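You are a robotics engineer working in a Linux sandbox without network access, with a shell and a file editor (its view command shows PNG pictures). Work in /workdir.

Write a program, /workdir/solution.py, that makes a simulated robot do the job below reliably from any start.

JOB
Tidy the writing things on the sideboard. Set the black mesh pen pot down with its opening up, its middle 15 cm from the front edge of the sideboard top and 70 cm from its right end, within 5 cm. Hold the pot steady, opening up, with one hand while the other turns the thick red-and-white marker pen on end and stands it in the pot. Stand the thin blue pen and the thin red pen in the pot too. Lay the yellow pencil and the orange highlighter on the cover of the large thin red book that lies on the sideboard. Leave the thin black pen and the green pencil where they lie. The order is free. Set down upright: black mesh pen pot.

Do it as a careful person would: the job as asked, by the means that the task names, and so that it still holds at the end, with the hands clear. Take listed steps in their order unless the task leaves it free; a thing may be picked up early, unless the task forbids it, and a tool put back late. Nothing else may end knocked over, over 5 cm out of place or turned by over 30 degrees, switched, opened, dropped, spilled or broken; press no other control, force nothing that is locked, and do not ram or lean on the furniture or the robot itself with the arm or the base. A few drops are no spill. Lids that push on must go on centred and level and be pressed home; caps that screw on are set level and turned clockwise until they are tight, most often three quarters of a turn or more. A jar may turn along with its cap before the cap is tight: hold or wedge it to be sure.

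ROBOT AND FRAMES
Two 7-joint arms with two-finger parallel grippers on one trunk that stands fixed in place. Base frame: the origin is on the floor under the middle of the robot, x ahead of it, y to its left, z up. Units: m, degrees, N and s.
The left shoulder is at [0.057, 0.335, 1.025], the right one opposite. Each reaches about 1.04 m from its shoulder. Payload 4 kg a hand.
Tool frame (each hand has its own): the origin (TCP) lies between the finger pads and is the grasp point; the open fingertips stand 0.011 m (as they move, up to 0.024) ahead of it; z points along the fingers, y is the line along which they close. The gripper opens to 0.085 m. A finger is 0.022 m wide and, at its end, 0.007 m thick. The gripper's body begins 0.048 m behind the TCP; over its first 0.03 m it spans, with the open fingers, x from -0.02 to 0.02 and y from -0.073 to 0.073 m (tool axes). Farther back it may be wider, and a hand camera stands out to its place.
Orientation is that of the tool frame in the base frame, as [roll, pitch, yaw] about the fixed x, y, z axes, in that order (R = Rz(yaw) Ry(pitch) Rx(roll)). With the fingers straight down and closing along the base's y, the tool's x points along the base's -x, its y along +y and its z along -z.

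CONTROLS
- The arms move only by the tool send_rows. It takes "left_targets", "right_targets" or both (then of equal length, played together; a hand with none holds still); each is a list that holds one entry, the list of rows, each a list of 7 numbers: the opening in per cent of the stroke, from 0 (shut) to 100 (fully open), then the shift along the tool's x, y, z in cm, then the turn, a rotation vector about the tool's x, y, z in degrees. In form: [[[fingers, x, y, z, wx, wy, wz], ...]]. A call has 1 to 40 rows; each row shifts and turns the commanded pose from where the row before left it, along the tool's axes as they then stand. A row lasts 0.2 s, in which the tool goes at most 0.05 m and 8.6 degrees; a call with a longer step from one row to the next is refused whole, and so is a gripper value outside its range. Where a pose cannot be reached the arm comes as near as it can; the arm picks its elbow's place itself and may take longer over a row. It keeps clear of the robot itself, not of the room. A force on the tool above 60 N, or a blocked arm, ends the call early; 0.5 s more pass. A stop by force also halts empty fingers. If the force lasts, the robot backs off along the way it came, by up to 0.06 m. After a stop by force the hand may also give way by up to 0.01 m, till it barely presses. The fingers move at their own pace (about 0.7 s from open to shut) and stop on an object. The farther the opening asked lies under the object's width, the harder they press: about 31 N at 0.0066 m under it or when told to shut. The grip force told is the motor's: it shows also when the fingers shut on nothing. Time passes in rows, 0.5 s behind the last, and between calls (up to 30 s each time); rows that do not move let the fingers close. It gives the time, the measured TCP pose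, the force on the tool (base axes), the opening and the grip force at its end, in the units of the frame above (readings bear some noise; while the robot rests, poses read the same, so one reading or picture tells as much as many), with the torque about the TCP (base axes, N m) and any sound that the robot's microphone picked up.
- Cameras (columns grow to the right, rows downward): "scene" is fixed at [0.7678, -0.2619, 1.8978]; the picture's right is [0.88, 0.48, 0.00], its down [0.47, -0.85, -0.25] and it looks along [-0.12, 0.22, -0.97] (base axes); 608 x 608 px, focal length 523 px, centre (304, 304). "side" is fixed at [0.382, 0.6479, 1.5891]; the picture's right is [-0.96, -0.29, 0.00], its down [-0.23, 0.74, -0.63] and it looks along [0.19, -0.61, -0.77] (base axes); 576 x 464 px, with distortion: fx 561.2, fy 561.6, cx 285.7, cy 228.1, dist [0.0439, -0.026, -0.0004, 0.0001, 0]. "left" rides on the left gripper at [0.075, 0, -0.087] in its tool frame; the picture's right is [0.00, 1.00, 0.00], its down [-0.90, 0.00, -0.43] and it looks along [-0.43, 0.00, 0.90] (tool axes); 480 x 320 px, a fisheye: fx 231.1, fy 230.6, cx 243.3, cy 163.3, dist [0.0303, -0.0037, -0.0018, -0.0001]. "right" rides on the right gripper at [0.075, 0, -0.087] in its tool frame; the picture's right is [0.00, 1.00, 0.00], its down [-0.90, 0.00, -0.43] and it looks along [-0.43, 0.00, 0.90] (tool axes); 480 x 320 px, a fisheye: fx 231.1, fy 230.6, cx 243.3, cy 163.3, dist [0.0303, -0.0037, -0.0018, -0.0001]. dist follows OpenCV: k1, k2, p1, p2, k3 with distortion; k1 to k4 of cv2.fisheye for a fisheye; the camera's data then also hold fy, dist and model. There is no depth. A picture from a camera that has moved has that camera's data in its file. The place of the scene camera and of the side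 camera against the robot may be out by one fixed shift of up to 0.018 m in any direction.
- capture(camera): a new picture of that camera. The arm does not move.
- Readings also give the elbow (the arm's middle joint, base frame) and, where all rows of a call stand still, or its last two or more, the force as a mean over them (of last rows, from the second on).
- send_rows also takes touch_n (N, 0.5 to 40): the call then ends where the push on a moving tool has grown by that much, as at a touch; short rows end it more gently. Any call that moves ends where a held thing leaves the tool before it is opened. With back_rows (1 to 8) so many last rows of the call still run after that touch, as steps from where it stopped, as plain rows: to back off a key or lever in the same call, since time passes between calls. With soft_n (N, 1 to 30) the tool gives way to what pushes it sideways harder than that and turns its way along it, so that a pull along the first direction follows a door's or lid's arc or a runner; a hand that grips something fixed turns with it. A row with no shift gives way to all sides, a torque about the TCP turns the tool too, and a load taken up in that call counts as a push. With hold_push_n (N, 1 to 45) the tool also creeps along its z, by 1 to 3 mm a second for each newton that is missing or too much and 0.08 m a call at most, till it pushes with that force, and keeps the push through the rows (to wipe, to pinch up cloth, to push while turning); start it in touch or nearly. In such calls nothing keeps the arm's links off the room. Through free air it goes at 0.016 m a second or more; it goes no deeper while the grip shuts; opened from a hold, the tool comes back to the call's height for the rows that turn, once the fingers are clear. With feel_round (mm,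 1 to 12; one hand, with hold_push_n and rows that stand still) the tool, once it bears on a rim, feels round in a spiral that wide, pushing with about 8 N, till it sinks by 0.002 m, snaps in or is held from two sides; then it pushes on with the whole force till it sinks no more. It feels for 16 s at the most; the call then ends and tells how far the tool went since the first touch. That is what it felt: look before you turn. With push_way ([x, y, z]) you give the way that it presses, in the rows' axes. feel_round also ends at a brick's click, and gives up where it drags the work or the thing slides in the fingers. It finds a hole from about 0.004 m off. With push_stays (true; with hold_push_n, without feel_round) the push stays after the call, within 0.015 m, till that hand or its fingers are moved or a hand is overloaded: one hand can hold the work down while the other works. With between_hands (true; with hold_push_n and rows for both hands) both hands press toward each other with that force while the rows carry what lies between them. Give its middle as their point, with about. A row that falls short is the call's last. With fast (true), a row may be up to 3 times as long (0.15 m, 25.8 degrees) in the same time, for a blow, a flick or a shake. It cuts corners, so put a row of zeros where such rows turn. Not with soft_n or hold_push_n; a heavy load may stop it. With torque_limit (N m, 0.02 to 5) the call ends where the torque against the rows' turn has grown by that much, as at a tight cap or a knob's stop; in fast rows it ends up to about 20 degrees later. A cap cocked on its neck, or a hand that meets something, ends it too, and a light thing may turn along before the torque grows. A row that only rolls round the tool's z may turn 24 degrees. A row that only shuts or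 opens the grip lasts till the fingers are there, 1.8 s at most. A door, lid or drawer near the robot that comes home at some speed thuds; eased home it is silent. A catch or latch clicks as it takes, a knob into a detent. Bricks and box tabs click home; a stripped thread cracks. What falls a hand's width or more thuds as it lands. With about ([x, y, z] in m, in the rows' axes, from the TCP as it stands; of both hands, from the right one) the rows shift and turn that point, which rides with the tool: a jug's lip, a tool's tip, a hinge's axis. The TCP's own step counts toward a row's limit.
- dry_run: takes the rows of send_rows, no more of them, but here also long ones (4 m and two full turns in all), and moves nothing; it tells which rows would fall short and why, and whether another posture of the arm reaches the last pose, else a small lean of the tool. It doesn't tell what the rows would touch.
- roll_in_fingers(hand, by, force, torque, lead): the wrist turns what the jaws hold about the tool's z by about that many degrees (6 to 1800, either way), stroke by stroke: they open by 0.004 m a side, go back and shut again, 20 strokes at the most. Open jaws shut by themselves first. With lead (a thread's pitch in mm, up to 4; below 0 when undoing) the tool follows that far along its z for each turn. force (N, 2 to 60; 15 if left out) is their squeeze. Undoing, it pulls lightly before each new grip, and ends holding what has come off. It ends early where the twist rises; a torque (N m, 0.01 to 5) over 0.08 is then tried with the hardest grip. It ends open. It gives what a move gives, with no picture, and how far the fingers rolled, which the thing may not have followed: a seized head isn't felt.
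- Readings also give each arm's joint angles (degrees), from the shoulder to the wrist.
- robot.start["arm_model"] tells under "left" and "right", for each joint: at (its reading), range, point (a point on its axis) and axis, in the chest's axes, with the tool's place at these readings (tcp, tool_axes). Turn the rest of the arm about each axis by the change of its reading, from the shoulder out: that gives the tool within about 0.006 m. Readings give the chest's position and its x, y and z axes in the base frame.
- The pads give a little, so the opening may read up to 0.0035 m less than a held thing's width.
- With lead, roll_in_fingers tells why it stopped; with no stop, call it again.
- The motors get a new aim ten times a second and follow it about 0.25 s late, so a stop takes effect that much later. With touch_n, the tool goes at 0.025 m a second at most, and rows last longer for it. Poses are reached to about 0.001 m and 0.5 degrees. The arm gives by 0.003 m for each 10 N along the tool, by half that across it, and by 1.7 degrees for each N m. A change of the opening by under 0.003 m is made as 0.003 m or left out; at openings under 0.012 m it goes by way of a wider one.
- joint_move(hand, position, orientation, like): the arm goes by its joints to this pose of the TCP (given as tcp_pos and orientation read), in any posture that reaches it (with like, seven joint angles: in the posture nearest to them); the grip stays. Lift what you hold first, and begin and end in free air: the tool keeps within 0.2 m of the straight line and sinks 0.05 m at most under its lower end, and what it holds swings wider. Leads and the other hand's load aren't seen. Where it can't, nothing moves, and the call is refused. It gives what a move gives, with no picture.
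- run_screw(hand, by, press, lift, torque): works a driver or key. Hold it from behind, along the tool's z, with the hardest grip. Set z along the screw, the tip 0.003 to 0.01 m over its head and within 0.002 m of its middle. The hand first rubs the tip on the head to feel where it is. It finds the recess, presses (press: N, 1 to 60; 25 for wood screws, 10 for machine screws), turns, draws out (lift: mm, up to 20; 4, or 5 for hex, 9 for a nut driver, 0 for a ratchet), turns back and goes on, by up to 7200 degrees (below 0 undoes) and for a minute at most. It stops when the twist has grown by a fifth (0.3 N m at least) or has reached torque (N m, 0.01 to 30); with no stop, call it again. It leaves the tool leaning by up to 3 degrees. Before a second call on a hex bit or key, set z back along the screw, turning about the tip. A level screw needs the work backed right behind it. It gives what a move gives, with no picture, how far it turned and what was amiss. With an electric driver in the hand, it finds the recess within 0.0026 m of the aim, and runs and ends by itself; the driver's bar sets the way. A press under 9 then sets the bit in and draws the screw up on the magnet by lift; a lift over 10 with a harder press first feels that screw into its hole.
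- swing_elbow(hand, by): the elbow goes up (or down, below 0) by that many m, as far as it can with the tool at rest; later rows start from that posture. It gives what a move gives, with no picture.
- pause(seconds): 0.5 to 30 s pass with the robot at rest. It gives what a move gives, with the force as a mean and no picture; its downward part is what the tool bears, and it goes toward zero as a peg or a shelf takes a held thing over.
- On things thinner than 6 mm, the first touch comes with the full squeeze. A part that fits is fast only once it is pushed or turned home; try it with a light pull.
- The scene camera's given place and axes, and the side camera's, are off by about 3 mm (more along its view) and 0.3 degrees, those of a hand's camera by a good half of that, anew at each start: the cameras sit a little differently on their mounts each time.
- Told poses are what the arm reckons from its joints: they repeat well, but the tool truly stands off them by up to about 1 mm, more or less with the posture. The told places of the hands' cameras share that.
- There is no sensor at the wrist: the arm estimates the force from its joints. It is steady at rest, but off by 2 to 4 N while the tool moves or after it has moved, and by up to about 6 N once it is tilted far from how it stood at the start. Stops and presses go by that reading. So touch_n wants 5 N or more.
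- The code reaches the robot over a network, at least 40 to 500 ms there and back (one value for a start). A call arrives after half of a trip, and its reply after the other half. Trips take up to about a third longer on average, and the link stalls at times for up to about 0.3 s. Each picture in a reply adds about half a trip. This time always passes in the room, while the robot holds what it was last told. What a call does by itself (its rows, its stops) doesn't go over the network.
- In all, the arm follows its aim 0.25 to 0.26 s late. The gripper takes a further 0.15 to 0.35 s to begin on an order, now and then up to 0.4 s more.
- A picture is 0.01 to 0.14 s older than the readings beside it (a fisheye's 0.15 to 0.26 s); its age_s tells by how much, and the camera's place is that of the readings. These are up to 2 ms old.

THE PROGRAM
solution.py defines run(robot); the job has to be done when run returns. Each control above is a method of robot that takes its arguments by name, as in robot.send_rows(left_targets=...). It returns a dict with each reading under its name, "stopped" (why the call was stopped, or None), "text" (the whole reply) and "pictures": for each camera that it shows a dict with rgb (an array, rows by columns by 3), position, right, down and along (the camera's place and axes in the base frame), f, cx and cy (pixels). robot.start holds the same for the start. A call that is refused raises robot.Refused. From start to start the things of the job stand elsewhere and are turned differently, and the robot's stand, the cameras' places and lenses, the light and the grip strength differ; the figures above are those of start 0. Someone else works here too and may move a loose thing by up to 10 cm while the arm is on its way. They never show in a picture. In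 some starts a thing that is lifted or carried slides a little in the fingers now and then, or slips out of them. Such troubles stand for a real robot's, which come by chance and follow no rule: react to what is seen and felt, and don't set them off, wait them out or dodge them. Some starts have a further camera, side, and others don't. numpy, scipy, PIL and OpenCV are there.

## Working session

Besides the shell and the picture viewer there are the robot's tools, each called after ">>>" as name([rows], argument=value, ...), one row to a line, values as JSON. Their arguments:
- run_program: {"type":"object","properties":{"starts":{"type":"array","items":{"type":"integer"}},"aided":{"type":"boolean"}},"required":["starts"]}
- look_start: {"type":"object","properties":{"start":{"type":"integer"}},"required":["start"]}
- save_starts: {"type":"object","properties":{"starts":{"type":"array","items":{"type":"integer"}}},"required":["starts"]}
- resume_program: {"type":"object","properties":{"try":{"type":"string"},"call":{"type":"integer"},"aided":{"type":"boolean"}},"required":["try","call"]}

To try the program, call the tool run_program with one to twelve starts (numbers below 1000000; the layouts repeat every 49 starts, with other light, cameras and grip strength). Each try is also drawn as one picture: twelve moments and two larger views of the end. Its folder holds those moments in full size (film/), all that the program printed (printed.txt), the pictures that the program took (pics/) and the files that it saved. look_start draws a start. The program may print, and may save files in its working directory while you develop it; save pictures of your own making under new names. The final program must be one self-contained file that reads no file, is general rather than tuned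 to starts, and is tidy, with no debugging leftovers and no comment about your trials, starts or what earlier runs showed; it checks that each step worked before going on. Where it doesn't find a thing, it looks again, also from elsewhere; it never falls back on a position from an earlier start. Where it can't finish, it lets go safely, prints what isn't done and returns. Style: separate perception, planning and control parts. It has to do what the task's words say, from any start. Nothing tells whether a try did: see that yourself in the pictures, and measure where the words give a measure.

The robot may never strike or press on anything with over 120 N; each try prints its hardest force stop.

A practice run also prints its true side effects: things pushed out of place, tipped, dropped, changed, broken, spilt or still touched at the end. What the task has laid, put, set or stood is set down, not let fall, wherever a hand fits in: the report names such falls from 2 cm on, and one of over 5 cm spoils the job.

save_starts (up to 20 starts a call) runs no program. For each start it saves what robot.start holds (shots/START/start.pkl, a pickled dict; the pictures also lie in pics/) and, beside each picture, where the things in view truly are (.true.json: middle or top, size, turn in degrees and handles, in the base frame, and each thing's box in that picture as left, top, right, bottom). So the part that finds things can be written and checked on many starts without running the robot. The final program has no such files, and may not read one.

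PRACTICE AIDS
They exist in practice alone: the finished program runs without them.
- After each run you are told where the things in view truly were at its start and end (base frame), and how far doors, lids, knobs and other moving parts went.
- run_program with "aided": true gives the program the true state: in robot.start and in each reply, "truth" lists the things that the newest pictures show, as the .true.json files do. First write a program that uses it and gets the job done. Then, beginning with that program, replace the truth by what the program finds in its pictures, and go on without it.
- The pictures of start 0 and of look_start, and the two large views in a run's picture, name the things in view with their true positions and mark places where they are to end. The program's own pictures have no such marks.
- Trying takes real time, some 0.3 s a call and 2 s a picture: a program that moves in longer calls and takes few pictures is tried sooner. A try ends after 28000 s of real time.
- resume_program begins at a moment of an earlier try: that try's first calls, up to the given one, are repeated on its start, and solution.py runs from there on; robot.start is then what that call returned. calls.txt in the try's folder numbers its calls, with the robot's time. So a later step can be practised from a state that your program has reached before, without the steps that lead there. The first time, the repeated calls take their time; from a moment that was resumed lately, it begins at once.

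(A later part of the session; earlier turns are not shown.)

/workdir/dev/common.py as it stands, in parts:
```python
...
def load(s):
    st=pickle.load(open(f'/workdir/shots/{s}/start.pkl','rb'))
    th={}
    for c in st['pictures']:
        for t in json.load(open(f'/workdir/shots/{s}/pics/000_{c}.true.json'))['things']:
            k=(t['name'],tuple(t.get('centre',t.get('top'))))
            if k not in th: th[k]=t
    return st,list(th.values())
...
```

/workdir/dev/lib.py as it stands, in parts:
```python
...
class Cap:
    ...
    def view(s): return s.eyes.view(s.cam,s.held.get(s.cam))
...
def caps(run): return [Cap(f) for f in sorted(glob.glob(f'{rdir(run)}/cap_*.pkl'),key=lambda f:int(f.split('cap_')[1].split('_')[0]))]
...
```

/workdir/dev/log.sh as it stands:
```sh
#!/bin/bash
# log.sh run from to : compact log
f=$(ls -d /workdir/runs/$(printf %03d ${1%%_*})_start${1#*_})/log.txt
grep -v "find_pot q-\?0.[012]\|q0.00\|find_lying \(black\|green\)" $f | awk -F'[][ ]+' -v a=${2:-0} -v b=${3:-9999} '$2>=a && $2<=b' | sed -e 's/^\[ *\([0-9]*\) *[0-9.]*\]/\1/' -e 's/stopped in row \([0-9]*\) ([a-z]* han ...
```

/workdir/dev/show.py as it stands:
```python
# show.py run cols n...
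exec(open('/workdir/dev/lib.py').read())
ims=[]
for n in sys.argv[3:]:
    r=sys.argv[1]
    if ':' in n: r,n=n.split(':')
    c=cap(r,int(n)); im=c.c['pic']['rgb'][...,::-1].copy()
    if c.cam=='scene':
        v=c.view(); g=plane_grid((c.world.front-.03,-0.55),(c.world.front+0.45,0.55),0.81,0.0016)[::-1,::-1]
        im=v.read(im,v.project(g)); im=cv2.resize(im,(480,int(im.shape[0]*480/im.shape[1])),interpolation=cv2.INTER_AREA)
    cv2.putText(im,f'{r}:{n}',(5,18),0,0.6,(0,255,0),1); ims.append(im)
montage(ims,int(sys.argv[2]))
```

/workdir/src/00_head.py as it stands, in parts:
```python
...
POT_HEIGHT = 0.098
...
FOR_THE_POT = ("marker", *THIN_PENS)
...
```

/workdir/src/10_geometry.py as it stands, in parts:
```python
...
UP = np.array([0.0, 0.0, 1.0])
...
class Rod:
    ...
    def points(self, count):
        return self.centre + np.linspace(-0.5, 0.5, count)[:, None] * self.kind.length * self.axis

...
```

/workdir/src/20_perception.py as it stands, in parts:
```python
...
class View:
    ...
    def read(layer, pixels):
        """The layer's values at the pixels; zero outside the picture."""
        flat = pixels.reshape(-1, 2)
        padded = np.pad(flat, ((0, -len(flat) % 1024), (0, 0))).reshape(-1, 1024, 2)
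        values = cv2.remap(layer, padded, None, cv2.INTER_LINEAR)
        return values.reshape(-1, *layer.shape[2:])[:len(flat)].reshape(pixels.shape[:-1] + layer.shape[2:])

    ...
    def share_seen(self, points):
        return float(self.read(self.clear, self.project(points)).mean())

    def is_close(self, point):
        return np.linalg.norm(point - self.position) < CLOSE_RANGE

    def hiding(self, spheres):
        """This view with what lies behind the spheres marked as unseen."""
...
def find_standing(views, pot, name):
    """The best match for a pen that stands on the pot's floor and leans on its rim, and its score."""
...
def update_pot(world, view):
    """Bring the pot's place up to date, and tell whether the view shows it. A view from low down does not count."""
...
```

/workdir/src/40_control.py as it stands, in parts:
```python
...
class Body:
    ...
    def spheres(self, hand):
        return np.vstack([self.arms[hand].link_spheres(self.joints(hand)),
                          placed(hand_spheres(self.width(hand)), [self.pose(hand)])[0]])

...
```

```bash
cd /workdir && dev/log.sh 13_174 16 110 | grep -v "L blue\|L red\|L yellow" | cut -c1-130
```

```text
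16 capture scene
16 find_book [ 0.737 -0.351 0.822] b95 err[ 7 -1 5] Tyaw-63 Ttilt90
16 find_pot q0.86 [0.785 0.229 0.8 ] err[2 2 0] Tyaw37 Ttilt0
16 L marker q0.90 seen1.0 [ 0.658 -0.029 0.808] b13 d0 err[ 2 0 -1] Tyaw13 Ttilt0
16 L highlighter q0.78 seen1.0 [0.817 0.105 0.808] b-38 d0 err[2 2 0] Tyaw-39 Ttilt0
16 > lay_on_book yellow pencil 4.2 
17 > pick right yellow pencil 
18 r 17 [ 0.615 -0.162 0.907] w 0.0239 F [0.5, 0.9, 0.1] q [ 14 44 -6 68 4 69 -30] 
19 capture right
19 L marker q0.94 seen1.0 [ 0.656 -0.031 0.808] b14 d0 err[ 0 -2 -1] Tyaw13 Ttilt0
21 r 3 [ 0.613 -0.157 0.91 ] w 0.0239 F [2.0, -1.0, 0.3] q [ 14 43 -6 68 4 69 -31] 
22 r 3 9 [ 0.612 -0.157 0.858] w 0.0239 F [1.7, -0.6, 2.0] q [ 14 46 -7 73 5 61 -32] 
23 capture right
23 L marker q0.93 seen1.0 [ 0.655 -0.03 0.808] b14 d0 err[-1 -1 -1] Tyaw13 Ttilt0
23 > grasp right cost 0.0 open 0.024 held [0. 0. 0.02] [ 1. -0. 0.] roll 0
24 r 2 9 [ 0.612 -0.158 0.837] w 0.0239 F [0.6, 0.3, 0.4] q [ 14 48 -6 74 6 58 -32] 
25 r 7 5 [ 0.612 -0.157 0.824] w 0.0239 F [2.2, -0.1, 1.1] q [ 14 49 -6 74 6 58 -32] TOUCH7
25 feel short 0.3
26 r 1 [ 0.612 -0.157 0.824] w 0.0239 F [2.3, -0.1, 0.7] q [ 14 49 -6 74 6 58 -32] 
27 r 1 [ 0.612 -0.157 0.825] w 0.0075 F [1.1, 0.9, 1.3] q [ 14 49 -6 74 6 58 -31] 
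28 r 4 [ 0.613 -0.157 0.864] w 0.0073 F [1.9, -0.2, -0.2] q [ 14 46 -6 72 5 63 -31] 
28 > lay right 
30 r 11 [ 0.72 -0.332 0.865] w 0.0073 F [2.4, -0.2, 0.0] q [ 2 57 5 47 -4 76 -54] 
31 capture right
31 find_held q0.79 moved 1 yellow pencil [ 0.72 -0.332 0.845] b-56 d1 err[ 4 -6 0] Tyaw-56 Ttilt2 prior err[ 4 -6 1] Tyaw-56 Ttilt
33 r 3 [ 0.72 -0.333 0.864] w 0.0073 F [2.3, 0.5, 0.6] q [ 1 58 4 46 -4 77 -53] 
34 r 11 5 [ 0.721 -0.333 0.847] w 0.0073 F [2.1, 0.2, 2.7] q [ 1 59 4 47 -4 74 -53] TOUCH9
34 feel short 0.5
35 r 1 [ 0.721 -0.333 0.846] w 0.0221 F [2.7, 0.2, 2.0] q [ 1 59 4 47 -4 74 -53] 
36 r 8 [ 0.721 -0.334 0.931] w 0.0221 F [0.6, 0.1, 0.8] q [ 1 56 5 37 -4 87 -53] 
37 capture right
37 find_book [ 0.731 -0.353 0.822] b95 err[ 1 -3 5] Tyaw-63 Ttilt90
38 r 16 [ 0.342 -0.349 1.101] w 0.0221 F [2.9, 0.2, 1.9] q [ -7 -4 -3 100 0 84 4] 
39 r 1 [ 0.342 -0.349 1.101] w 0.04 F [2.9, 0.2, 2.0] q [ -7 -4 -3 100 0 84 4] 
40 capture scene
40 find_book [ 0.736 -0.35 0.822] b95 err[6 0 5] Tyaw-63 Ttilt90
40 find_pot q0.86 [0.785 0.229 0.8 ] err[2 2 0] Tyaw37 Ttilt0
40 L marker q0.90 seen1.0 [ 0.659 -0.029 0.808] b14 d0 err[ 3 0 -1] Tyaw13 Ttilt0
40 L highlighter q0.79 seen1.0 [0.817 0.105 0.808] b-38 d0 err[2 2 0] Tyaw-39 Ttilt0
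40 > lay_on_book highlighter 4.2 
40 > stand_marker marker 4.2 
41 > hold_pot left 
42 l 21 [0.739 0.31 0.919] w 0.0853 F [-2.9, 0.3, 1.9] q [-42 65 -39 76 -50 50 121] 
43 capture left
43 find_pot q0.98 [0.784 0.227 0.8 ] err[1 0 0] Tyaw37 Ttilt0
45 l 3 [0.737 0.308 0.919] w 0.0853 F [-2.2, 0.6, 1.5] q [-42 65 -38 76 -49 50 120] 
46 l 11 9 [0.781 0.23 0.872] w 0.0853 F [-2.0, 0.7, 1.3] q [-33 72 -39 71 -52 43 123] 
47 l 1 [0.781 0.23 0.872] w 0.0793 F [-2.1, 0.6, 3.2] q [-33 72 -39 71 -52 43 123] 
48 l 19 [0.679 0.074 0.898] w 0.0785 F [-2.2, -0.2, 2.1] q [-37 80 -72 100 -74 -1 157] 
49 l 13 5 [0.679 0.073 0.898] w 0.0785 F [-2.3, -0.1, 2.1] q [-37 80 -72 100 -74 -1 156] TOUCH3
50 l 13 5 [0.679 0.073 0.898] w 0.0785 F [-2.3, -0.2, 2.3] q [-37 80 -72 100 -73 -1 156] TOUCH3
50 feel short 27.3
51 capture left
51 find_pot q0.62 [0.679 0.074 0.8 ] err[2 0 0] Tyaw40 Ttilt0
51 L marker q0.41 seen0.4 [ 0.657 -0.039 0.808] b3 d0 err[ 1 -10 -1] Tyaw13 Ttilt0
51 L highlighter q0.62 seen0.6 [0.819 0.101 0.808] b-37 d0 err[ 3 0 -1] Tyaw-36 Ttilt0
52 > pick right marker 
53 r 39 [ 0.575 -0.05 0.906] w 0.0333 F [1.2, -0.3, -0.6] q [ 9 39 -37 89 42 48 132] 
54 capture right
54 L marker q0.87 seen1.0 [ 0.653 -0.028 0.808] b13 d0 err[-3 1 -1] Tyaw13 Ttilt0
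56 r 3 [ 0.575 -0.048 0.906] w 0.0333 F [1.9, 0.3, -0.6] q [ 10 39 -37 89 42 48 131] 
57 r 3 9 [ 0.589 -0.042 0.859] w 0.0333 F [1.8, 0.5, -0.4] q [ 12 44 -34 89 45 43 128] 
58 capture right
58 L marker q0.79 seen1.0 [ 0.652 -0.027 0.808] b13 d0 err[-4 2 -1] Tyaw13 Ttilt0
58 > grasp right cost 0.0 open 0.033 held [-0.047 0. 0.033] [-0.951 -0. 0.309] roll 0
59 r 2 9 [ 0.595 -0.042 0.836] w 0.0333 F [2.3, 0.0, 0.0] q [ 12 46 -32 89 47 40 126] 
60 r 7 5 [ 0.6 -0.041 0.826] w 0.0333 F [2.0, -0.6, 1.3] q [ 13 48 -32 88 47 40 127] TOUCH6
60 feel short 0.2
61 r 1 [ 0.6 -0.041 0.826] w 0.0333 F [1.8, -0.8, 0.8] q [ 13 48 -32 88 47 40 127] 
62 r 1 [ 0.6 -0.041 0.827] w 0.0169 F [2.5, -0.7, 1.5] q [ 13 48 -32 88 47 40 127] 
63 r 5 [ 0.588 -0.044 0.865] w 0.0169 F [1.6, 0.3, 0.0] q [ 11 44 -34 89 45 44 129] 
63 > stand right 
65 r 23 [0.673 0.012 1.046] w 0.0169 F [1.5, -0.4, 0.6] q [ 2 50 -37 48 -4 69 62] 
66 capture right
66 find_pot q0.56 [0.679 0.077 0.8 ] err[2 3 0] Tyaw41 Ttilt0
66 find_held q0.74 moved 5 marker [ 0.671 -0.003 0.991] b-96 d-56 err[1 4 2] Tyaw-95 Ttilt54 prior err[1 1 2] Tyaw-95 Ttilt54
68 r 3 [0.68 0.016 1.044] w 0.0169 F [1.1, 0.1, 0.8] q [ 5 52 -36 43 -2 73 60] 
70 r 8 [0.687 0.075 1.045] w 0.0169 F [2.4, 0.6, 1.6] q [ -9 61 -56 61 -18 46 81] 
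71 capture right
71 find_held q0.72 moved 2 marker [0.688 0.087 0.989] b-96 d-85 err[2 2 3] Tyaw-95 Ttilt82 prior err[2 2 4] Tyaw-95 Ttilt82
73 r 3 [0.685 0.075 1.045] w 0.0169 F [2.3, -2.3, 1.8] q [ -9 60 -55 62 -18 46 80] 
73 > insert right 
74 r 10 9 [0.685 0.065 0.955] w 0.0169 F [1.5, 0.4, 1.1] q [-12 68 -56 67 -17 39 88] 
75 r 16 5 [0.684 0.064 0.931] w 0.0169 F [1.1, -1.0, 2.0] q [-12 70 -57 68 -17 37 90] TOUCH12
75 feel short 1.7
76 capture right
76 L highlighter q0.74 seen1.0 [0.815 0.104 0.808] b-36 d0 err[-1 3 -1] Tyaw-36 Ttilt0
76 find_held q0.78 moved 1 marker [0.685 0.075 0.874] b-95 d-84 err[1 3 2] Tyaw-95 Ttilt82 prior err[1 4 3] Tyaw-95 Ttilt82
77 r 1 [0.684 0.064 0.931] w 0.0307 F [1.2, -1.0, 1.5] q [-12 70 -57 68 -17 37 90] 
78 r 14 [0.682 0.015 1.045] w 0.0307 F [0.5, 0.1, 0.9] q [ 6 52 -35 40 -1 76 60] 
79 capture right
79 find_pot q0.66 [0.679 0.077 0.8 ] err[2 3 0] Tyaw41 Ttilt0
79 find_standing q0.88 marker [0.686 0.09 0.869] b-93 d-70 err[ 0 3 -1] Tyaw-96 Ttilt69
80 r 18 [ 0.338 -0.349 1.099] w 0.0307 F [1.5, 1.0, 0.6] q [-15 -4 -10 101 -1 84 5] 
81 r 1 [ 0.339 -0.349 1.099] w 0.0395 F [1.4, 0.8, 0.5] q [-15 -4 -10 101 -1 84 5] 
81 > release_pot 
82 l 1 [0.679 0.073 0.898] w 0.0853 F [-1.9, 0.0, 1.6] q [-37 80 -72 100 -73 -1 155] 
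83 l 11 [0.634 0.151 0.946] w 0.0853 F [-0.9, 0.9, 2.2] q [-47 66 -65 108 -64 13 139] 
84 capture left
84 find_pot q0.96 [0.678 0.073 0.8 ] err[ 1 -1 0] Tyaw41 Ttilt0
85 l 20 [0.34 0.349 1.101] w 0.0853 F [-1.0, -0.8, 1.0] q [-42 -4 -34 100 -2 84 8] 
86 l joint_move [0.34 0.35 1.101] w 0.0853 F [-0.9, -1.0, 0.7] q [ -9 -4 -4 100 0 84 5] 
87 l 1 [0.34 0.35 1.1 ] w 0.0403 F [-0.7, -0.4, 0.6] q [ -9 -4 -4 100 0 84 5] 
88 capture scene
88 find_pot q0.70 [0.68 0.075 0.8 ] err[3 1 0] Tyaw41 Ttilt0
88 L marker q0.26 seen1.0 [ 0.682 -0.496 0.808] b-174 d0 err[ -2 -584 -60] Tyaw-92 Ttilt68
88 L highlighter q0.81 seen1.0 [0.819 0.102 0.808] b-35 d0 err[ 3 1 -1] Tyaw-36 Ttilt0
88 > lay_on_book highlighter 4.2 
88 > shift_aside highlighter 4.2 
89 > pick left highlighter 
90 l 21 [0.778 0.132 0.903] w 0.0333 F [-1.7, -1.3, 1.1] q [ 4 51 -16 61 2 44 24] 
91 capture left
91 find_pot q0.44 [0.679 0.075 0.8 ] err[2 1 0] Tyaw41 Ttilt0
91 L highlighter q0.89 seen1.0 [0.819 0.103 0.808] b-36 d0 err[ 3 2 -1] Tyaw-36 Ttilt0
93 l 3 [0.78 0.131 0.9 ] w 0.0333 F [-1.7, -0.7, 0.7] q [ 3 52 -16 61 2 43 24] 
94 l 3 9 [0.799 0.117 0.857] w 0.0333 F [-1.4, -0.8, 1.0] q [ 5 58 -16 57 3 42 24] 
95 capture left
95 L highlighter q0.86 seen1.0 [0.818 0.102 0.808] b-36 d0 err[ 2 1 -1] Tyaw-36 Ttilt0
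95 > grasp left cost 0.4 open 0.033 held [-0. 0. 0.019] [0.891 0. 0.454] roll 0
96 l 2 9 [0.807 0.112 0.837] w 0.0333 F [-0.3, -0.1, 1.6] q [ 6 60 -15 54 3 42 23] 
97 l 7 5 [0.811 0.108 0.827] w 0.0333 F [-1.3, 0.6, 2.6] q [ 6 62 -15 53 3 41 23] TOUCH6
97 feel short 2.1
98 l 1 [0.811 0.108 0.828] w 0.0333 F [-1.3, 0.3, 2.4] q [ 6 62 -15 53 3 41 23] 
99 l 1 [0.812 0.108 0.828] w 0.0161 F [-0.9, 1.1, 3.6] q [ 6 62 -15 53 3 41 23] 
100 l 5 [0.794 0.12 0.864] w 0.0161 F [-0.9, 0.4, 1.5] q [ 5 57 -16 58 3 42 24] 
100 > lay left 
102 l 27 [ 0.634 -0.105 0.844] w 0.0161 F [-2.6, -0.8, 1.4] q [34 50 -6 75 10 29 -8] 
103 capture left
103 find_held q0.65 moved 3 highlighter [ 0.644 -0.112 0.827] b-37 d0 err[ 3 -2 2] Tyaw-36 Ttilt7 prior err[0 0 2] Tyaw-36 Ttilt7
105 l 3 [ 0.631 -0.103 0.845] w 0.0161 F [-2.7, -0.7, 1.0] q [34 49 -6 76 10 28 -8] 
106 l 11 5 [ 0.632 -0.103 0.828] w 0.0161 F [-1.6, 0.1, 1.4] q [34 51 -5 76 10 26 -8] TOUCH9
106 feel short 2.7
107 l 1 [ 0.632 -0.103 0.828] w 0.0307 F [-1.9, 0.3, 0.7] q [34 51 -5 76 10 26 -8] 
108 l 8 [ 0.601 -0.08 0.904] w 0.0307 F [-1.5, -0.4, -0.3] q [33 41 -7 81 9 32 -8] 
109 capture left
109 find_pot q0.69 [0.677 0.071 0.8 ] err[ 0 -3 0] Tyaw41 Ttilt0
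109 L highlighter q0.89 seen1.0 [ 0.64 -0.108 0.808] b-36 d0 err[ 2 1 -1] Tyaw-36 Ttilt0
110 l 21 [0.338 0.349 1.099] w 0.0307 F [-0.1, -0.9, 0.2] q [ 7 -5 10 102 1 83 3] 
```

View /workdir/runs/013_start174/film.png

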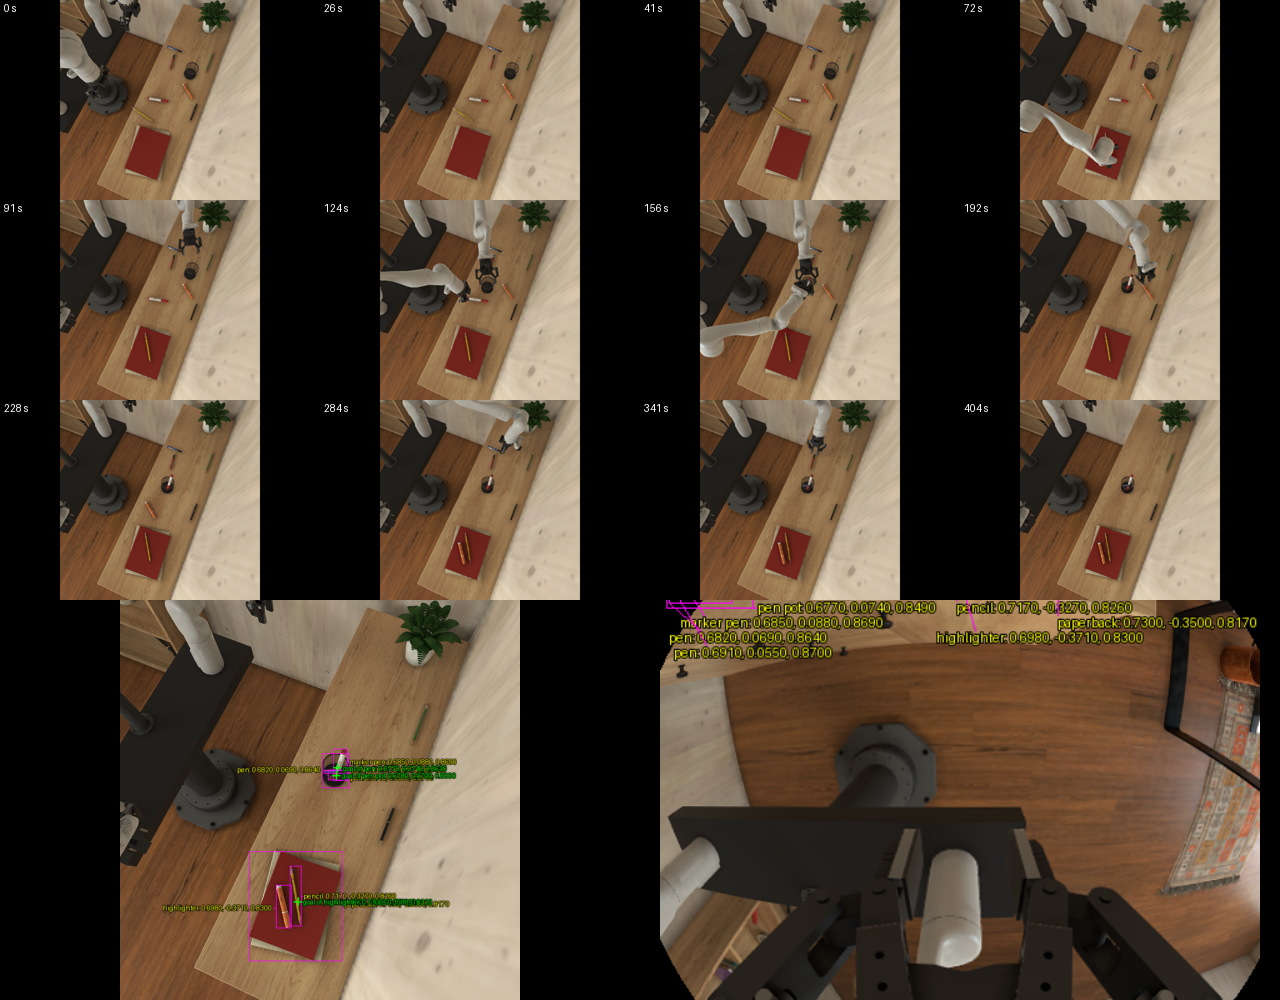

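```bash
cd /workdir && export OMP_NUM_THREADS=1 && cat > dev/events.py <<'Q'
import pickle,glob,sys,numpy as np
for d in sorted(glob.glob('/workdir/runs/0*_start*')):
    r=int(d.split('/')[-1][:3])
    if r<int(sys.argv[1]): continue
    fs=sorted(glob.glob(d+'/cap_*.pkl'),key=lambda f:int(f.split('cap_')[1].split('_')[0]))
    last={}; heldsince=set()
    for f in fs:
        c=pickle.load(open(f,'rb'))
        if not c['truth']: continue
        n=int(f.split('cap_')[1].split('_')[0])
        for t in c['truth']:
            if 'centre' not in t: continue
            key=(t['name'],t.get('color'),t.get('id'))
            p=np.array(t['centre'])
            last.setdefault(t['name'],[])
        # match by name nearest
        cur={}
        for t in c['truth']:
            if 'centre' in t: cur.setdefault(t['name'],[]).append(np.array(t['centre']))
        for name,ps in cur.items():
            for p in ps:
                prev=last.get(name,[])
                if not prev: continue
                k=int(np.argmin([np.linalg.norm(p-q[0]) for q in prev])); dist=np.linalg.norm(p-prev[k][0])
                if 0.012<dist<0.13 and abs(p[2]-prev[k][0][2])<0.004 and name!='paperback' and p[2]<0.86 and 'lay' not in c['stack'] and 'let_go' not in c['stack']:
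                    h='left' if c['cam']!='right' else 'right'
                    print(d.split('/')[-1],name,'calls',prev[k][1],n,'from',prev[k][0],'to',p,'%.3f'%dist,c['stack'][-6:-3])
        for name,ps in cur.items():
            prev=last.get(name,[])
            keep=[q for q in prev if name in('pen','paperback') and len(ps)<2 and min(np.linalg.norm(p-q[0]) for p in ps)>0.012][:1]
            last[name]=[(p,n) for p in ps]+keep
Q
python dev/events.py 10 | grep -v "pen calls" ; python - <<'Q'
import pickle,glob
c=pickle.load(open(glob.glob('/workdir/runs/014_start184/cap_079*')[0],'rb'))
for t in c['truth']: print(t)
Q
```

```text
011_start78 highlighter calls 94 104 from [ 0.856 -0.013  0.808] to [0.826 0.034 0.808] 0.056 ['run', 'work', 'take_step']
012_start104 highlighter calls 37 41 from [ 0.706 -0.116  0.808] to [ 0.775 -0.085  0.808] 0.076 ['fetch', 'g', 'pick']
012_start108 pencil calls 19 23 from [ 0.767 -0.15   0.804] to [ 0.857 -0.141  0.804] 0.090 ['fetch', 'g', 'pick']
012_start111 pen pot calls 59 62 from [0.703 0.18  0.849] to [0.637 0.148 0.849] 0.073 ['hold_pot', 'close_in', 'look']
012_start111 pen pot calls 65 72 from [0.631 0.146 0.849] to [0.63  0.069 0.849] 0.077 ['stand_marker', 'g', 'hold_pot']
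013_start168 pen pot calls 58 61 from [0.738 0.13  0.849] to [0.675 0.073 0.849] 0.085 ['hold_pot', 'close_in', 'look']
013_start168 pen pot calls 64 71 from [0.675 0.073 0.849] to [0.629 0.017 0.849] 0.072 ['stand_marker', 'g', 'hold_pot']
013_start170 pen pot calls 60 63 from [0.702 0.151 0.849] to [0.645 0.132 0.849] 0.060 ['hold_pot', 'close_in', 'look']
013_start170 pen pot calls 66 73 from [0.645 0.132 0.849] to [0.627 0.02  0.849] 0.113 ['stand_marker', 'g', 'hold_pot']
013_start173 pen pot calls 58 61 from [0.688 0.212 0.849] to [0.705 0.161 0.849] 0.054 ['hold_pot', 'close_in', 'look']
013_start177 pencil calls 23 32 from [ 0.597 -0.129  0.804] to [ 0.597 -0.191  0.804] 0.062 ['run', 'work', 'take_step']
014_start181 pen pot calls 58 61 from [0.658 0.18  0.849] to [0.567 0.206 0.849] 0.095 ['hold_pot', 'close_in', 'look']
014_start184 pen pot calls 65 72 from [0.712 0.115 0.849] to [0.629 0.019 0.849] 0.127 ['stand_marker', 'g', 'hold_pot']
014_start186 pen pot calls 59 62 from [0.705 0.13  0.849] to [0.705 0.203 0.849] 0.073 ['hold_pot', 'close_in', 'look']
014_start193 pencil calls 13 17 from [ 0.587 -0.093  0.804] to [ 0.668 -0.068  0.804] 0.085 ['fetch', 'g', 'pick']
014_start194 highlighter calls 43 47 from [ 0.67  -0.159  0.808] to [ 0.756 -0.206  0.809] 0.098 ['fetch', 'g', 'pick']
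{'name': 'pen pot', 'centre': [0.628, 0.02, 0.849], 'size': [0.08, 0.08, 0.098], 'yaw': 107.0, 'tilt': 0, 'foot_top_z': [0.8, 0.898]}
{'name': 'sideboard top', 'top': [0.688, 0.02, 0.8], 'size': [1.34, 0.408], 'yaw': -90.0}
{'name': 'marker pen', 'centre': [0.547, -0.201, 0.809], 'size': [0.135, 0.02, 0.018], 'yaw': -26.0, 'tilt': 162, 'foot_top_z': [0.796, 0.821]}
{'name': 'pen', 'centre': [0.57, 0.288, 0.805], 'size': [0.142, 0.012, 0.01], 'yaw': 0.0, 'tilt': 0, 'foot_top_z': [0.8, 0.81]}
{'name': 'pen', 'centre': [0.6, 0.218, 0.805], 'size': [0.142, 0.012, 0.01], 'yaw': 0.0, 'tilt': 0, 'foot_top_z': [0.8, 0.81]}
{'name': 'pencil', 'centre': [0.672, -0.376, 0.826], 'size': [0.172, 0.008, 0.008], 'yaw': -38.0, 'tilt': 0, 'foot_top_z': [0.822, 0.83]}
{'name': 'paperback', 'centre': [0.68, -0.4, 0.817], 'size': [0.01, 0.2, 0.26], 'yaw': -59.0, 'tilt': 90, 'foot_top_z': [0.812, 0.822]}
{'name': 'highlighter', 'centre': [0.651, -0.445, 0.83], 'size': [0.122, 0.017, 0.017], 'yaw': -77.0, 'tilt': 0, 'foot_top_z': [0.822, 0.839]}
{'name': 'pen', 'centre': [0.847, -0.092, 0.805], 'size': [0.142, 0.012, 0.01], 'yaw': -90.0, 'tilt': 0, 'foot_top_z': [0.8, 0.81]}
{'name': 'top sideboard drawer', 'centre': [0.622, 0.02, 0.63], 'handles': [[0.466, 0.02, 0.66]], 'moves': 'slides', 'axis': [-1.0, 0.0, 0.0], 'now': 0.0, 'shut_open': [0.0, 0.308]}
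{'name': 'paperback', 'centre': [0.68, -0.4, 0.806], 'size': [0.012, 0.21, 0.28], 'yaw': 36.0, 'tilt': 90, 'foot_top_z': [0.8, 0.812]}
{'name': 'pencil', 'centre': [0.83, 0.32, 0.804], 'size': [0.172, 0.008, 0.008], 'yaw': -90.0, 'tilt': 0, 'foot_top_z': [0.8, 0.808]}
```

```bash
cd /workdir && export OMP_NUM_THREADS=1 && nproc && cat > dev/evstand.py <<'Q'
exec(open('/workdir/dev/lib.py').read())
from multiprocessing import Pool
def one(d):
    run=d.split('/')[-1]; run=f"{int(run[:3])}_{run.split('start')[1]}"
    out=[]; scene=None
    for c in caps(run):
        if c.cam=='scene': scene=c; continue
        w=c.world
        if w.pot is None or 'measure_top' in c.stack or 'survey' in c.stack: continue
        kind='inspect' if 'inspect' in c.stack else 'after' if c.stack[-5:-3].count('stand') and 'close_in' not in c.stack and 'insert' not in c.stack else 'release' if 'release_pot' in c.stack else None
        if kind is None: continue
        v=c.view()
        if not v.is_close(w.pot+POT_HEIGHT*UP): continue
        update_pot(w,v)
        for n in FOR_THE_POT:
            inside=n in w.standing
            q1=find_standing([v],w.pot,n)[1]
            q2=find_standing([v,scene.view()],w.pot,n)[1] if kind=='inspect' else -1
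            out.append((kind,n,inside,q1,q2,run,c.f.split('cap_')[1][:3]))
    return out
ds=sorted(glob.glob('/workdir/runs/01[1-4]_start*'))
with Pool(4) as p: res=sum(p.map(one,ds),[])
for kind in ('after','release','inspect'):
  for n in FOR_THE_POT:
    for ins in (True,False):
        r=sorted((x for x in res if x[:3]==(kind,n,ins)),key=lambda x:x[3],reverse=not ins)
        if r: print(kind,n,ins,len(r),[f'{x[3]:.2f}/{x[4]:.2f} {x[5]}:{x[6]}' for x in r[:4]],'med %.2f'%np.median([x[3] for x in r]))
Q
time python dev/evstand.py
```

```text
1
after marker True 132 ['0.41/-1.00 13_180:135', '0.42/-1.00 14_193:142', '0.43/-1.00 12_106:133', '0.47/-1.00 13_175:141'] med 0.72
after blue pen True 88 ['0.30/-1.00 14_184:160', '0.44/-1.00 14_186:169', '0.45/-1.00 12_115:170', '0.49/-1.00 14_185:165'] med 0.71
after blue pen False 44 ['0.31/-1.00 13_175:103', '0.27/-1.00 14_187:096', '0.24/-1.00 12_104:104', '0.23/-1.00 14_186:100'] med 0.18
after red pen True 44 ['0.59/-1.00 14_182:164', '0.61/-1.00 11_85:194', '0.61/-1.00 14_188:165', '0.61/-1.00 11_80:164'] med 0.69
after red pen False 88 ['0.81/-1.00 11_85:163', '0.76/-1.00 14_192:132', '0.72/-1.00 14_192:096', '0.71/-1.00 12_111:136'] med 0.55
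release marker True 44 ['0.38/-1.00 14_190:102', '0.40/-1.00 12_110:101', '0.46/-1.00 14_191:125', '0.47/-1.00 13_173:104'] med 0.61
release marker False 2 ['0.02/-1.00 13_179:081', '0.02/-1.00 14_184:085'] med 0.02
release blue pen False 46 ['0.26/-1.00 13_180:101', '0.26/-1.00 12_108:116', '0.25/-1.00 11_78:083', '0.25/-1.00 14_193:110'] med 0.22
release red pen False 46 ['0.59/-1.00 12_115:104', '0.58/-1.00 14_187:101', '0.57/-1.00 13_147:103', '0.57/-1.00 11_56:083'] med 0.51
inspect marker True 44 ['0.51/0.48 11_85:199', '0.51/0.51 12_100:184', '0.53/0.50 11_78:237', '0.53/0.53 11_71:175'] med 0.67
inspect blue pen True 44 ['0.34/0.40 13_179:199', '0.47/0.42 13_168:178', '0.50/0.38 11_58:176', '0.50/0.55 11_80:170'] med 0.65
inspect red pen True 44 ['0.36/0.40 12_116:175', '0.46/0.48 12_108:186', '0.46/0.47 11_85:199', '0.47/0.41 13_173:173'] med 0.66
real	1m8.044s
user	2m6.785s
sys	0m5.638s
```

```bash
cd /workdir && export OMP_NUM_THREADS=1 && cat > dev/evstand.py <<'Q'
exec(open('/workdir/dev/lib.py').read())
def one(d):
    run=d.split('/')[-1]; run=f"{int(run[:3])}_{run.split('start')[1]}"
    out=[]; scene=None
    for f in sorted(glob.glob(f'{d}/cap_*.pkl')):
        c=Cap(f)
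        if c.cam=='scene': scene=c; continue
        w=c.world
        if w.pot is None or 'measure_top' in c.stack or 'survey' in c.stack: continue
        kind='inspect' if 'inspect' in c.stack else 'after' if c.stack[-5:-3].count('stand') and 'close_in' not in c.stack and 'insert' not in c.stack else 'release' if 'release_pot' in c.stack else None
        if kind is None: continue
        v=c.view()
        if not v.is_close(w.pot+POT_HEIGHT*UP): continue
        update_pot(w,v)
        vs=[v]
        for n in FOR_THE_POT:
            inside=n in w.standing
            rod,q1=find_standing(vs,w.pot,n)
            out.append((kind,n,inside,q1,v.share_seen(rod.points(15)) if len(vs)==0 else vs[0].share_seen(rod.points(15)),run,c.f.split('cap_')[1][:3]))
            if n=='marker' and inside: vs=[x.hiding(rod.spheres(30)) for x in vs]
    return out
ds=sorted(glob.glob('/workdir/runs/01[1-4]_start*'))
res=sum(map(one,ds),[])
for kind in ('after','release','inspect'):
  for n in FOR_THE_POT:
    for ins in (True,False):
        r=sorted((x for x in res if x[:3]==(kind,n,ins)),key=lambda x:x[3],reverse=not ins)
        if r: print(kind,n,ins,len(r),[f'{x[3]:.2f}/{x[4]:.1f} {x[5]}:{x[6]}' for x in r[:6]],'med %.2f'%np.median([x[3] for x in r]))
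Q
time python dev/evstand.py
```

```text
after marker True 132 ['0.41/1.0 13_180:135', '0.42/1.0 14_193:142', '0.43/1.0 12_106:133', '0.47/1.0 13_175:141', '0.48/1.0 12_113:132', '0.49/0.5 14_188:133'] med 0.72
after blue pen True 88 ['0.35/0.7 14_184:160', '0.37/0.3 12_108:180', '0.44/0.6 14_186:169', '0.45/1.0 12_115:170', '0.47/0.6 13_175:172', '0.48/1.0 14_192:163'] med 0.70
after blue pen False 44 ['0.38/0.3 14_187:096', '0.36/0.4 13_173:099', '0.36/0.4 12_101:097', '0.36/0.5 13_179:121', '0.36/0.3 14_186:100', '0.36/0.5 12_112:099'] med 0.35
after red pen True 44 ['0.39/0.5 13_177:190', '0.42/0.6 12_116:169', '0.48/0.6 13_168:172', '0.51/1.0 14_188:165', '0.53/1.0 14_194:178', '0.56/0.8 12_113:163'] med 0.66
after red pen False 88 ['0.77/1.0 11_85:163', '0.65/1.0 14_188:133', '0.48/1.0 13_174:079', '0.47/0.7 13_167:137', '0.45/1.0 11_78:078', '0.44/0.9 13_168:099'] med 0.37
release marker True 44 ['0.38/1.0 14_190:102', '0.40/1.0 12_110:101', '0.46/1.0 14_191:125', '0.47/1.0 13_173:104', '0.47/1.0 12_112:104', '0.47/1.0 12_101:102'] med 0.61
release marker False 2 ['0.02/1.0 13_179:081', '0.02/1.0 14_184:085'] med 0.02
release blue pen False 46 ['0.38/0.5 13_179:126', '0.38/0.1 13_174:084', '0.37/0.3 14_181:108', '0.36/0.9 11_91:107', '0.35/0.5 14_191:125', '0.35/0.5 14_190:102'] med 0.34
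release red pen False 46 ['0.48/0.6 13_174:084', '0.41/1.0 14_190:102', '0.38/0.5 12_110:101', '0.38/0.5 13_179:126', '0.38/0.5 14_181:108', '0.36/0.9 11_91:107'] med 0.34
inspect marker True 44 ['0.51/1.0 11_85:199', '0.51/1.0 12_100:184', '0.53/1.0 11_78:237', '0.53/1.0 11_71:175', '0.54/1.0 12_106:172', '0.54/1.0 13_166:170'] med 0.67
inspect blue pen True 44 ['0.35/0.7 13_179:199', '0.44/0.7 13_175:177', '0.46/0.8 13_180:174', '0.47/1.0 13_168:178', '0.48/1.0 11_80:170', '0.50/1.0 11_58:176'] med 0.61
inspect red pen True 44 ['0.36/0.5 14_194:184', '0.36/0.6 12_116:175', '0.38/0.7 11_85:199', '0.39/0.6 14_188:176', '0.46/1.0 12_108:186', '0.47/1.0 13_173:173'] med 0.65
real	1m56.504s
user	1m51.558s
sys	0m6.117s
```

```bash
cd /workdir && export OMP_NUM_THREADS=1 && sed -i 's/^def one(d):/UNSEEN_SCORE=0.0\ndef one(d):/; s/rod.spheres(30))/rod.spheres(30)*(1,1,1,1.15))/' dev/evstand.py && time python dev/evstand.py; python dev/show.py 11_85 1 163 >/dev/null; cp dev/m0.png dev/m1.png; python dev/show.py 14_188 1 133 > /dev/null; python -c "
import cv2,numpy as np
a=cv2.imread('dev/m1.png');b=cv2.imread('dev/m0.png');cv2.imwrite('dev/m0.png',np.hstack([a,b]))"
```

```text
after marker True 132 ['0.41/1.0 13_180:135', '0.42/1.0 14_193:142', '0.43/1.0 13_174:165', '0.43/1.0 12_106:133', '0.47/1.0 13_175:141', '0.48/1.0 14_188:133'] med 0.71
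after blue pen True 88 ['0.18/0.7 12_108:180', '0.30/1.0 14_184:160', '0.38/1.0 13_170:169', '0.41/0.7 12_103:171', '0.44/1.0 14_186:169', '0.45/1.0 13_175:172'] med 0.69
after blue pen False 44 ['0.18/0.8 14_185:097', '0.17/1.0 14_184:124', '0.16/0.7 12_110:096', '0.15/0.8 13_180:096', '0.15/0.7 11_91:102', '0.15/0.9 12_100:096'] med 0.13
after red pen True 44 ['0.28/0.6 13_168:172', '0.34/0.0 12_116:169', '0.36/0.0 13_177:190', '0.49/0.8 12_113:163', '0.51/1.0 14_188:165', '0.51/1.0 11_65:174'] med 0.65
after red pen False 88 ['0.63/1.0 13_179:121', '0.43/0.9 11_85:163', '0.41/1.0 11_56:163', '0.39/1.0 13_174:079', '0.37/1.0 13_168:099', '0.36/0.9 13_166:097'] med 0.25
release marker True 44 ['0.38/1.0 14_190:102', '0.40/1.0 12_110:101', '0.46/1.0 14_191:125', '0.47/1.0 13_173:104', '0.47/1.0 12_112:104', '0.47/1.0 12_101:102'] med 0.61
release marker False 2 ['0.02/1.0 13_179:081', '0.02/1.0 14_184:085'] med 0.02
release blue pen False 46 ['0.24/0.8 14_181:108', '0.12/0.6 13_168:104', '0.11/0.5 12_115:104', '0.11/0.6 13_177:124', '0.11/0.4 13_173:104', '0.11/0.7 12_100:101'] med 0.10
release red pen False 46 ['0.30/1.0 14_190:102', '0.27/0.8 12_110:101', '0.27/0.7 13_174:084', '0.14/0.9 14_193:110', '0.13/1.0 13_180:101', '0.12/1.0 12_112:104'] med 0.11
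inspect marker True 44 ['0.51/1.0 11_85:199', '0.51/1.0 12_100:184', '0.53/1.0 11_78:237', '0.53/1.0 11_71:175', '0.54/1.0 12_106:172', '0.54/1.0 13_166:170'] med 0.67
inspect blue pen True 44 ['0.34/1.0 13_179:199', '0.37/0.8 13_175:177', '0.39/0.9 13_180:174', '0.47/1.0 13_168:178', '0.48/1.0 11_80:170', '0.50/1.0 11_58:176'] med 0.59
inspect red pen True 44 ['0.20/1.0 14_194:184', '0.33/1.0 14_188:176', '0.35/1.0 11_85:199', '0.36/1.0 12_116:175', '0.41/1.0 14_186:174', '0.46/1.0 13_168:178'] med 0.61
real	1m44.901s
user	1m40.954s
sys	0m5.802s
```

View /workdir/dev/m0.png

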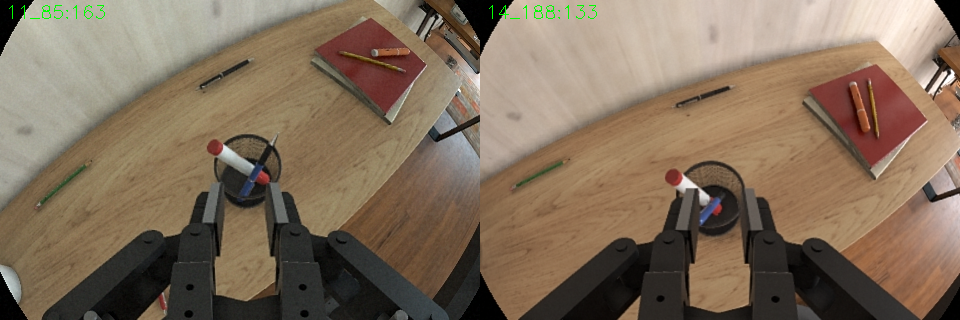

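```bash
cd /workdir && for r in 10_11 11_78 12_112 14_187; do for n in $(grep "left the tool" runs/0${r%_*}_start${r#*_}/log.txt | grep -v SETBACK | sed 's/^\[ *\([0-9]*\).*/\1/'); do echo "== $r $n"; dev/log.sh $r $((n-5)) $((n+4)) | grep -v "find_pot\|find_book\|SETBACK" | cut -c1-150; done; done
```

```text
== 10_11 48
43 r 7 5 [ 0.845 -0.247 0.831] w 0.0268 F [-1.1, 0.6, 1.1] q [ -3 66 -21 42 15 53 80] TOUCH6
43 feel short 0.4
44 r 1 [ 0.845 -0.247 0.831] w 0.0268 F [-1.1, 0.3, 0.8] q [ -3 66 -21 42 15 53 80] 
45 r 1 [ 0.845 -0.247 0.832] w 0.0156 F [-1.5, -0.1, 0.8] q [ -3 66 -21 42 15 53 80] 
46 r 5 [ 0.831 -0.254 0.871] w 0.0156 F [0.2, -1.2, -1.6] q [ -4 61 -22 45 14 55 80] 
46 > lay right 
48 r 21 [ 0.789 -0.274 0.891] w 0.0 F [-1.4, 1.2, -1.7] q [ -9 54 -24 57 14 51 84] stopped in row 4 (right hand): the held thing left the tool; the co
48 > put_down right 
49 r 22 [ 0.34 -0.35 1.1 ] w 0.0 F [-0.3, -1.2, -2.2] q [ -8 -4 -4 101 0 84 5] 
50 r 1 [ 0.34 -0.35 1.1 ] w 0.0401 F [-0.3, -1.3, -2.2] q [ -8 -4 -4 101 0 84 5] 
51 capture scene
51 L marker q0.86 seen1.0 [ 0.582 -0.086 0.808] b-1 d0 err[ 2 4 -1] Tyaw0 Ttilt0
51 L blue pen q0.83 seen1.0 [0.571 0.304 0.805] b1 d0 err[1 4 0] Tyaw0 Ttilt0
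51 L red pen q0.89 seen1.0 [0.595 0.234 0.805] b-141 d0 err[5 2 0] Tyaw-140 Ttilt0
51 find_lying yellow pencil q0.18 
51 L highlighter q0.88 seen1.0 [ 0.862 -0.247 0.808] b108 d0 err[2 3 0] Tyaw108 Ttilt126
51 > lay_on_book highlighter 4.2 
52 > pick right highlighter 
== 11_78 101
96 l 7 5 [0.855 0.001 0.824] w 0.0331 F [-1.4, 2.2, 4.0] q [ 7 83 -27 15 -15 61 69] 
96 feel short -3.4
97 l 1 [0.855 0.001 0.824] w 0.0331 F [0.0, 0.6, 3.6] q [ 7 83 -27 15 -15 61 69] 
98 l 1 [ 0.854 -0.001 0.824] w 0.0156 F [-1.7, -1.0, 4.4] q [ 7 83 -27 17 -15 60 70] 
99 l 7 [0.839 0.042 0.861] w 0.0156 F [-2.8, -0.3, 0.9] q [ 1 74 -28 30 -15 57 72] 
99 > lay left 
101 l 25 [0.81 0.053 0.93 ] w 0.0 F [-0.6, 0.6, 4.2] q [ -2 65 -29 41 -16 56 70] stopped in row 5 (left hand): the held thing left the tool; the comma
101 > put_down left 
102 l 21 [0.34 0.35 1.1 ] w 0.0 F [0.3, -2.5, -2.6] q [ -6 -4 -2 101 0 84 5] 
103 l 1 [0.341 0.35 1.1 ] w 0.0399 F [-0.3, -2.4, -2.6] q [ -6 -4 -2 101 0 84 4] 
104 capture scene
104 L marker q0.24 seen1.0 [ 0.613 -0.246 0.808] b97 d0 err[ -71 -327 -60] Tyaw-132 Ttilt64
104 L blue pen q0.79 seen1.0 [0.633 0.355 0.805] b0 d0 err[0 5 0] Tyaw0 Ttilt0
104 L red pen q0.74 seen1.0 [0.665 0.263 0.805] b1 d0 err[0 5 0] Tyaw1 Ttilt0
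104 L yellow pencil q0.84 seen1.0 [ 0.729 -0.305 0.826] b-136 d0 err[-3 1 0] Tyaw-136 Ttilt0
104 L highlighter q0.89 seen1.0 [0.829 0.035 0.808] b110 d0 err[3 1 0] Tyaw111 Ttilt0
104 > lay_on_book highlighter 4.2 
104 > shift_aside highlighter 4.2 
105 > pick left highlighter 
== 11_78 196
191 capture left
191 L red pen q0.83 seen1.0 [0.666 0.261 0.805] b2 d0 err[1 3 0] Tyaw1 Ttilt0
191 > grasp left cost 0.7 open 0.026 held [-0.045 0. 0.019] [ 1. -0. 0.] roll 0
192 l 2 9 [0.709 0.264 0.835] w 0.0258 F [-0.5, 0.4, 0.7] q [ 4 58 -4 52 3 70 -9] 
193 l 7 5 [0.709 0.263 0.823] w 0.0258 F [-1.2, 0.6, 1.1] q [ 4 59 -3 52 3 70 -9] TOUCH7
193 feel short -0.7
194 l 1 [0.709 0.263 0.823] w 0.0258 F [-0.9, 0.5, 0.4] q [ 4 59 -3 52 3 70 -9] 
195 l 1 [0.71 0.263 0.824] w 0.0091 F [-0.8, 0.6, 0.6] q [ 4 59 -3 52 3 70 -9] 
196 l 5 [0.709 0.264 0.864] w 0.0 F [0.2, -0.5, -0.9] q [ 4 56 -3 49 3 74 -10] stopped in row 5 (left hand): the held thing left the tool; the command
196 > put_down left 
197 l 18 [0.34 0.35 1.1 ] w 0.0 F [1.4, -0.8, 0.3] q [ -7 -4 -2 101 0 84 5] 
198 l 1 [0.341 0.35 1.1 ] w 0.0399 F [1.1, -0.7, 0.5] q [ -7 -4 -2 101 0 84 5] 
199 capture scene
199 L marker q0.24 seen1.0 [ 0.613 -0.245 0.808] b97 d0 err[ -70 -326 -60] Tyaw-131 Ttilt64
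199 L red pen q0.71 seen1.0 [0.667 0.264 0.805] b2 d0 err[0 4 0] Tyaw3 Ttilt18
199 L yellow pencil q0.84 seen1.0 [ 0.729 -0.305 0.826] b-136 d0 err[-3 1 0] Tyaw-136 Ttilt0
199 L highlighter q0.89 seen1.0 [ 0.719 -0.384 0.831] b64 d0 err[0 5 1] Tyaw64 Ttilt0
199 > stand_pen red pen 4.2 
200 > pick left red pen 
== 12_112 151
146 capture left
146 L red pen q0.38 seen1.0 [0.548 0.32 0.805] b60 d0 err[0 2 0] Tyaw62 Ttilt0
146 > grasp left cost 0.0 open 0.026 held [-0.043 0. 0.036] [ 0.951 0. -0.309] roll 0
147 l 2 9 [0.575 0.368 0.837] w 0.0259 F [0.2, 0.6, -0.3] q [-10 48 5 76 -18 70 -39] 
148 l 7 5 [0.574 0.365 0.826] w 0.0259 F [0.8, -0.1, 0.2] q [ -9 49 5 77 -18 68 -39] TOUCH7
148 feel short 0.4
149 l 1 [0.574 0.365 0.826] w 0.0259 F [0.9, 0.0, -0.1] q [ -9 49 5 77 -18 68 -39] 
150 l 1 [0.573 0.365 0.827] w 0.0089 F [0.9, 0.1, -1.2] q [ -9 49 5 77 -18 68 -39] 
151 l 5 [0.579 0.376 0.864] w 0.0 F [0.8, 1.9, -2.5] q [-10 46 6 73 -18 74 -40] stopped in row 5 (left hand): the held thing left the tool; the comman
151 > put_down left 
152 l 19 [0.34 0.35 1.099] w 0.0 F [1.2, 1.5, -0.5] q [ -7 -4 -2 101 0 83 5] 
153 l 1 [0.34 0.35 1.099] w 0.0401 F [1.2, 1.4, -0.5] q [ -7 -4 -2 101 0 83 5] 
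154 capture scene
154 L marker q0.26 seen1.0 [ 0.612 -0.442 0.808] b5 d0 err[ 23 -574 -60] Tyaw-119 Ttilt69
154 find_lying blue pen q0.01 
154 L red pen q0.74 seen1.0 [0.551 0.321 0.805] b59 d0 err[-2 -2 0] Tyaw61 Ttilt0
154 L yellow pencil q0.80 seen1.0 [ 0.627 -0.279 0.826] b-45 d0 err[ 2 -4 0] Tyaw-46 Ttilt0
154 L highlighter q0.69 seen1.0 [ 0.614 -0.322 0.831] b-56 d0 err[-1 3 1] Tyaw-56 Ttilt0
154 > stand_pen red pen 4.2 
155 > pick left red pen 
== 14_187 151
146 capture left
146 L red pen q0.83 seen1.0 [0.554 0.285 0.805] b1 d0 err[4 5 0] Tyaw0 Ttilt0
146 > grasp left cost 0.0 open 0.026 held [-0.043 -0. 0.036] [ 0.951 0. -0.309] roll 0
147 l 2 9 [0.61 0.286 0.837] w 0.0257 F [0.3, -0.4, 1.3] q [ 2 58 -4 54 2 86 -5] 
148 l 7 5 [0.606 0.285 0.826] w 0.0257 F [1.0, -0.1, 2.4] q [ 2 58 -4 56 2 84 -6] TOUCH7
148 feel short 0.4
149 l 1 [0.606 0.285 0.826] w 0.0257 F [1.1, -0.1, 2.3] q [ 2 58 -4 56 2 84 -6] 
150 l 1 [0.606 0.285 0.827] w 0.0089 F [1.2, 0.0, 1.6] q [ 2 58 -4 56 2 84 -6] 
151 l 5 [0.618 0.286 0.863] w 0.0 F [-0.4, -0.3, 0.5] q [ 2 57 -4 50 1 90 -5] stopped in row 5 (left hand): the held thing left the tool; the commande
151 > put_down left 
152 l 16 [0.34 0.35 1.1 ] w 0.0 F [0.6, 0.1, 0.6] q [ -7 -4 -2 101 0 84 5] 
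153 l 1 [0.34 0.35 1.1 ] w 0.0401 F [0.5, 0.3, 0.6] q [ -7 -4 -2 101 0 84 5] 
154 capture scene
154 L marker q0.26 seen1.0 [ 0.52 -0.279 0.808] b-85 d0 err[ -75 -360 -62] Tyaw-116 Ttilt73
154 L red pen q0.71 seen1.0 [0.558 0.29 0.805] b1 d0 err[4 7 0] Tyaw2 Ttilt0
154 L yellow pencil q0.96 seen1.0 [ 0.633 -0.325 0.826] b-125 d0 err[0 4 0] Tyaw-125 Ttilt0
154 L highlighter q0.92 seen1.0 [ 0.605 -0.293 0.831] b67 d0 err[4 8 1] Tyaw67 Ttilt0
154 > stand_pen red pen 4.2 
155 > pick left red pen 
```

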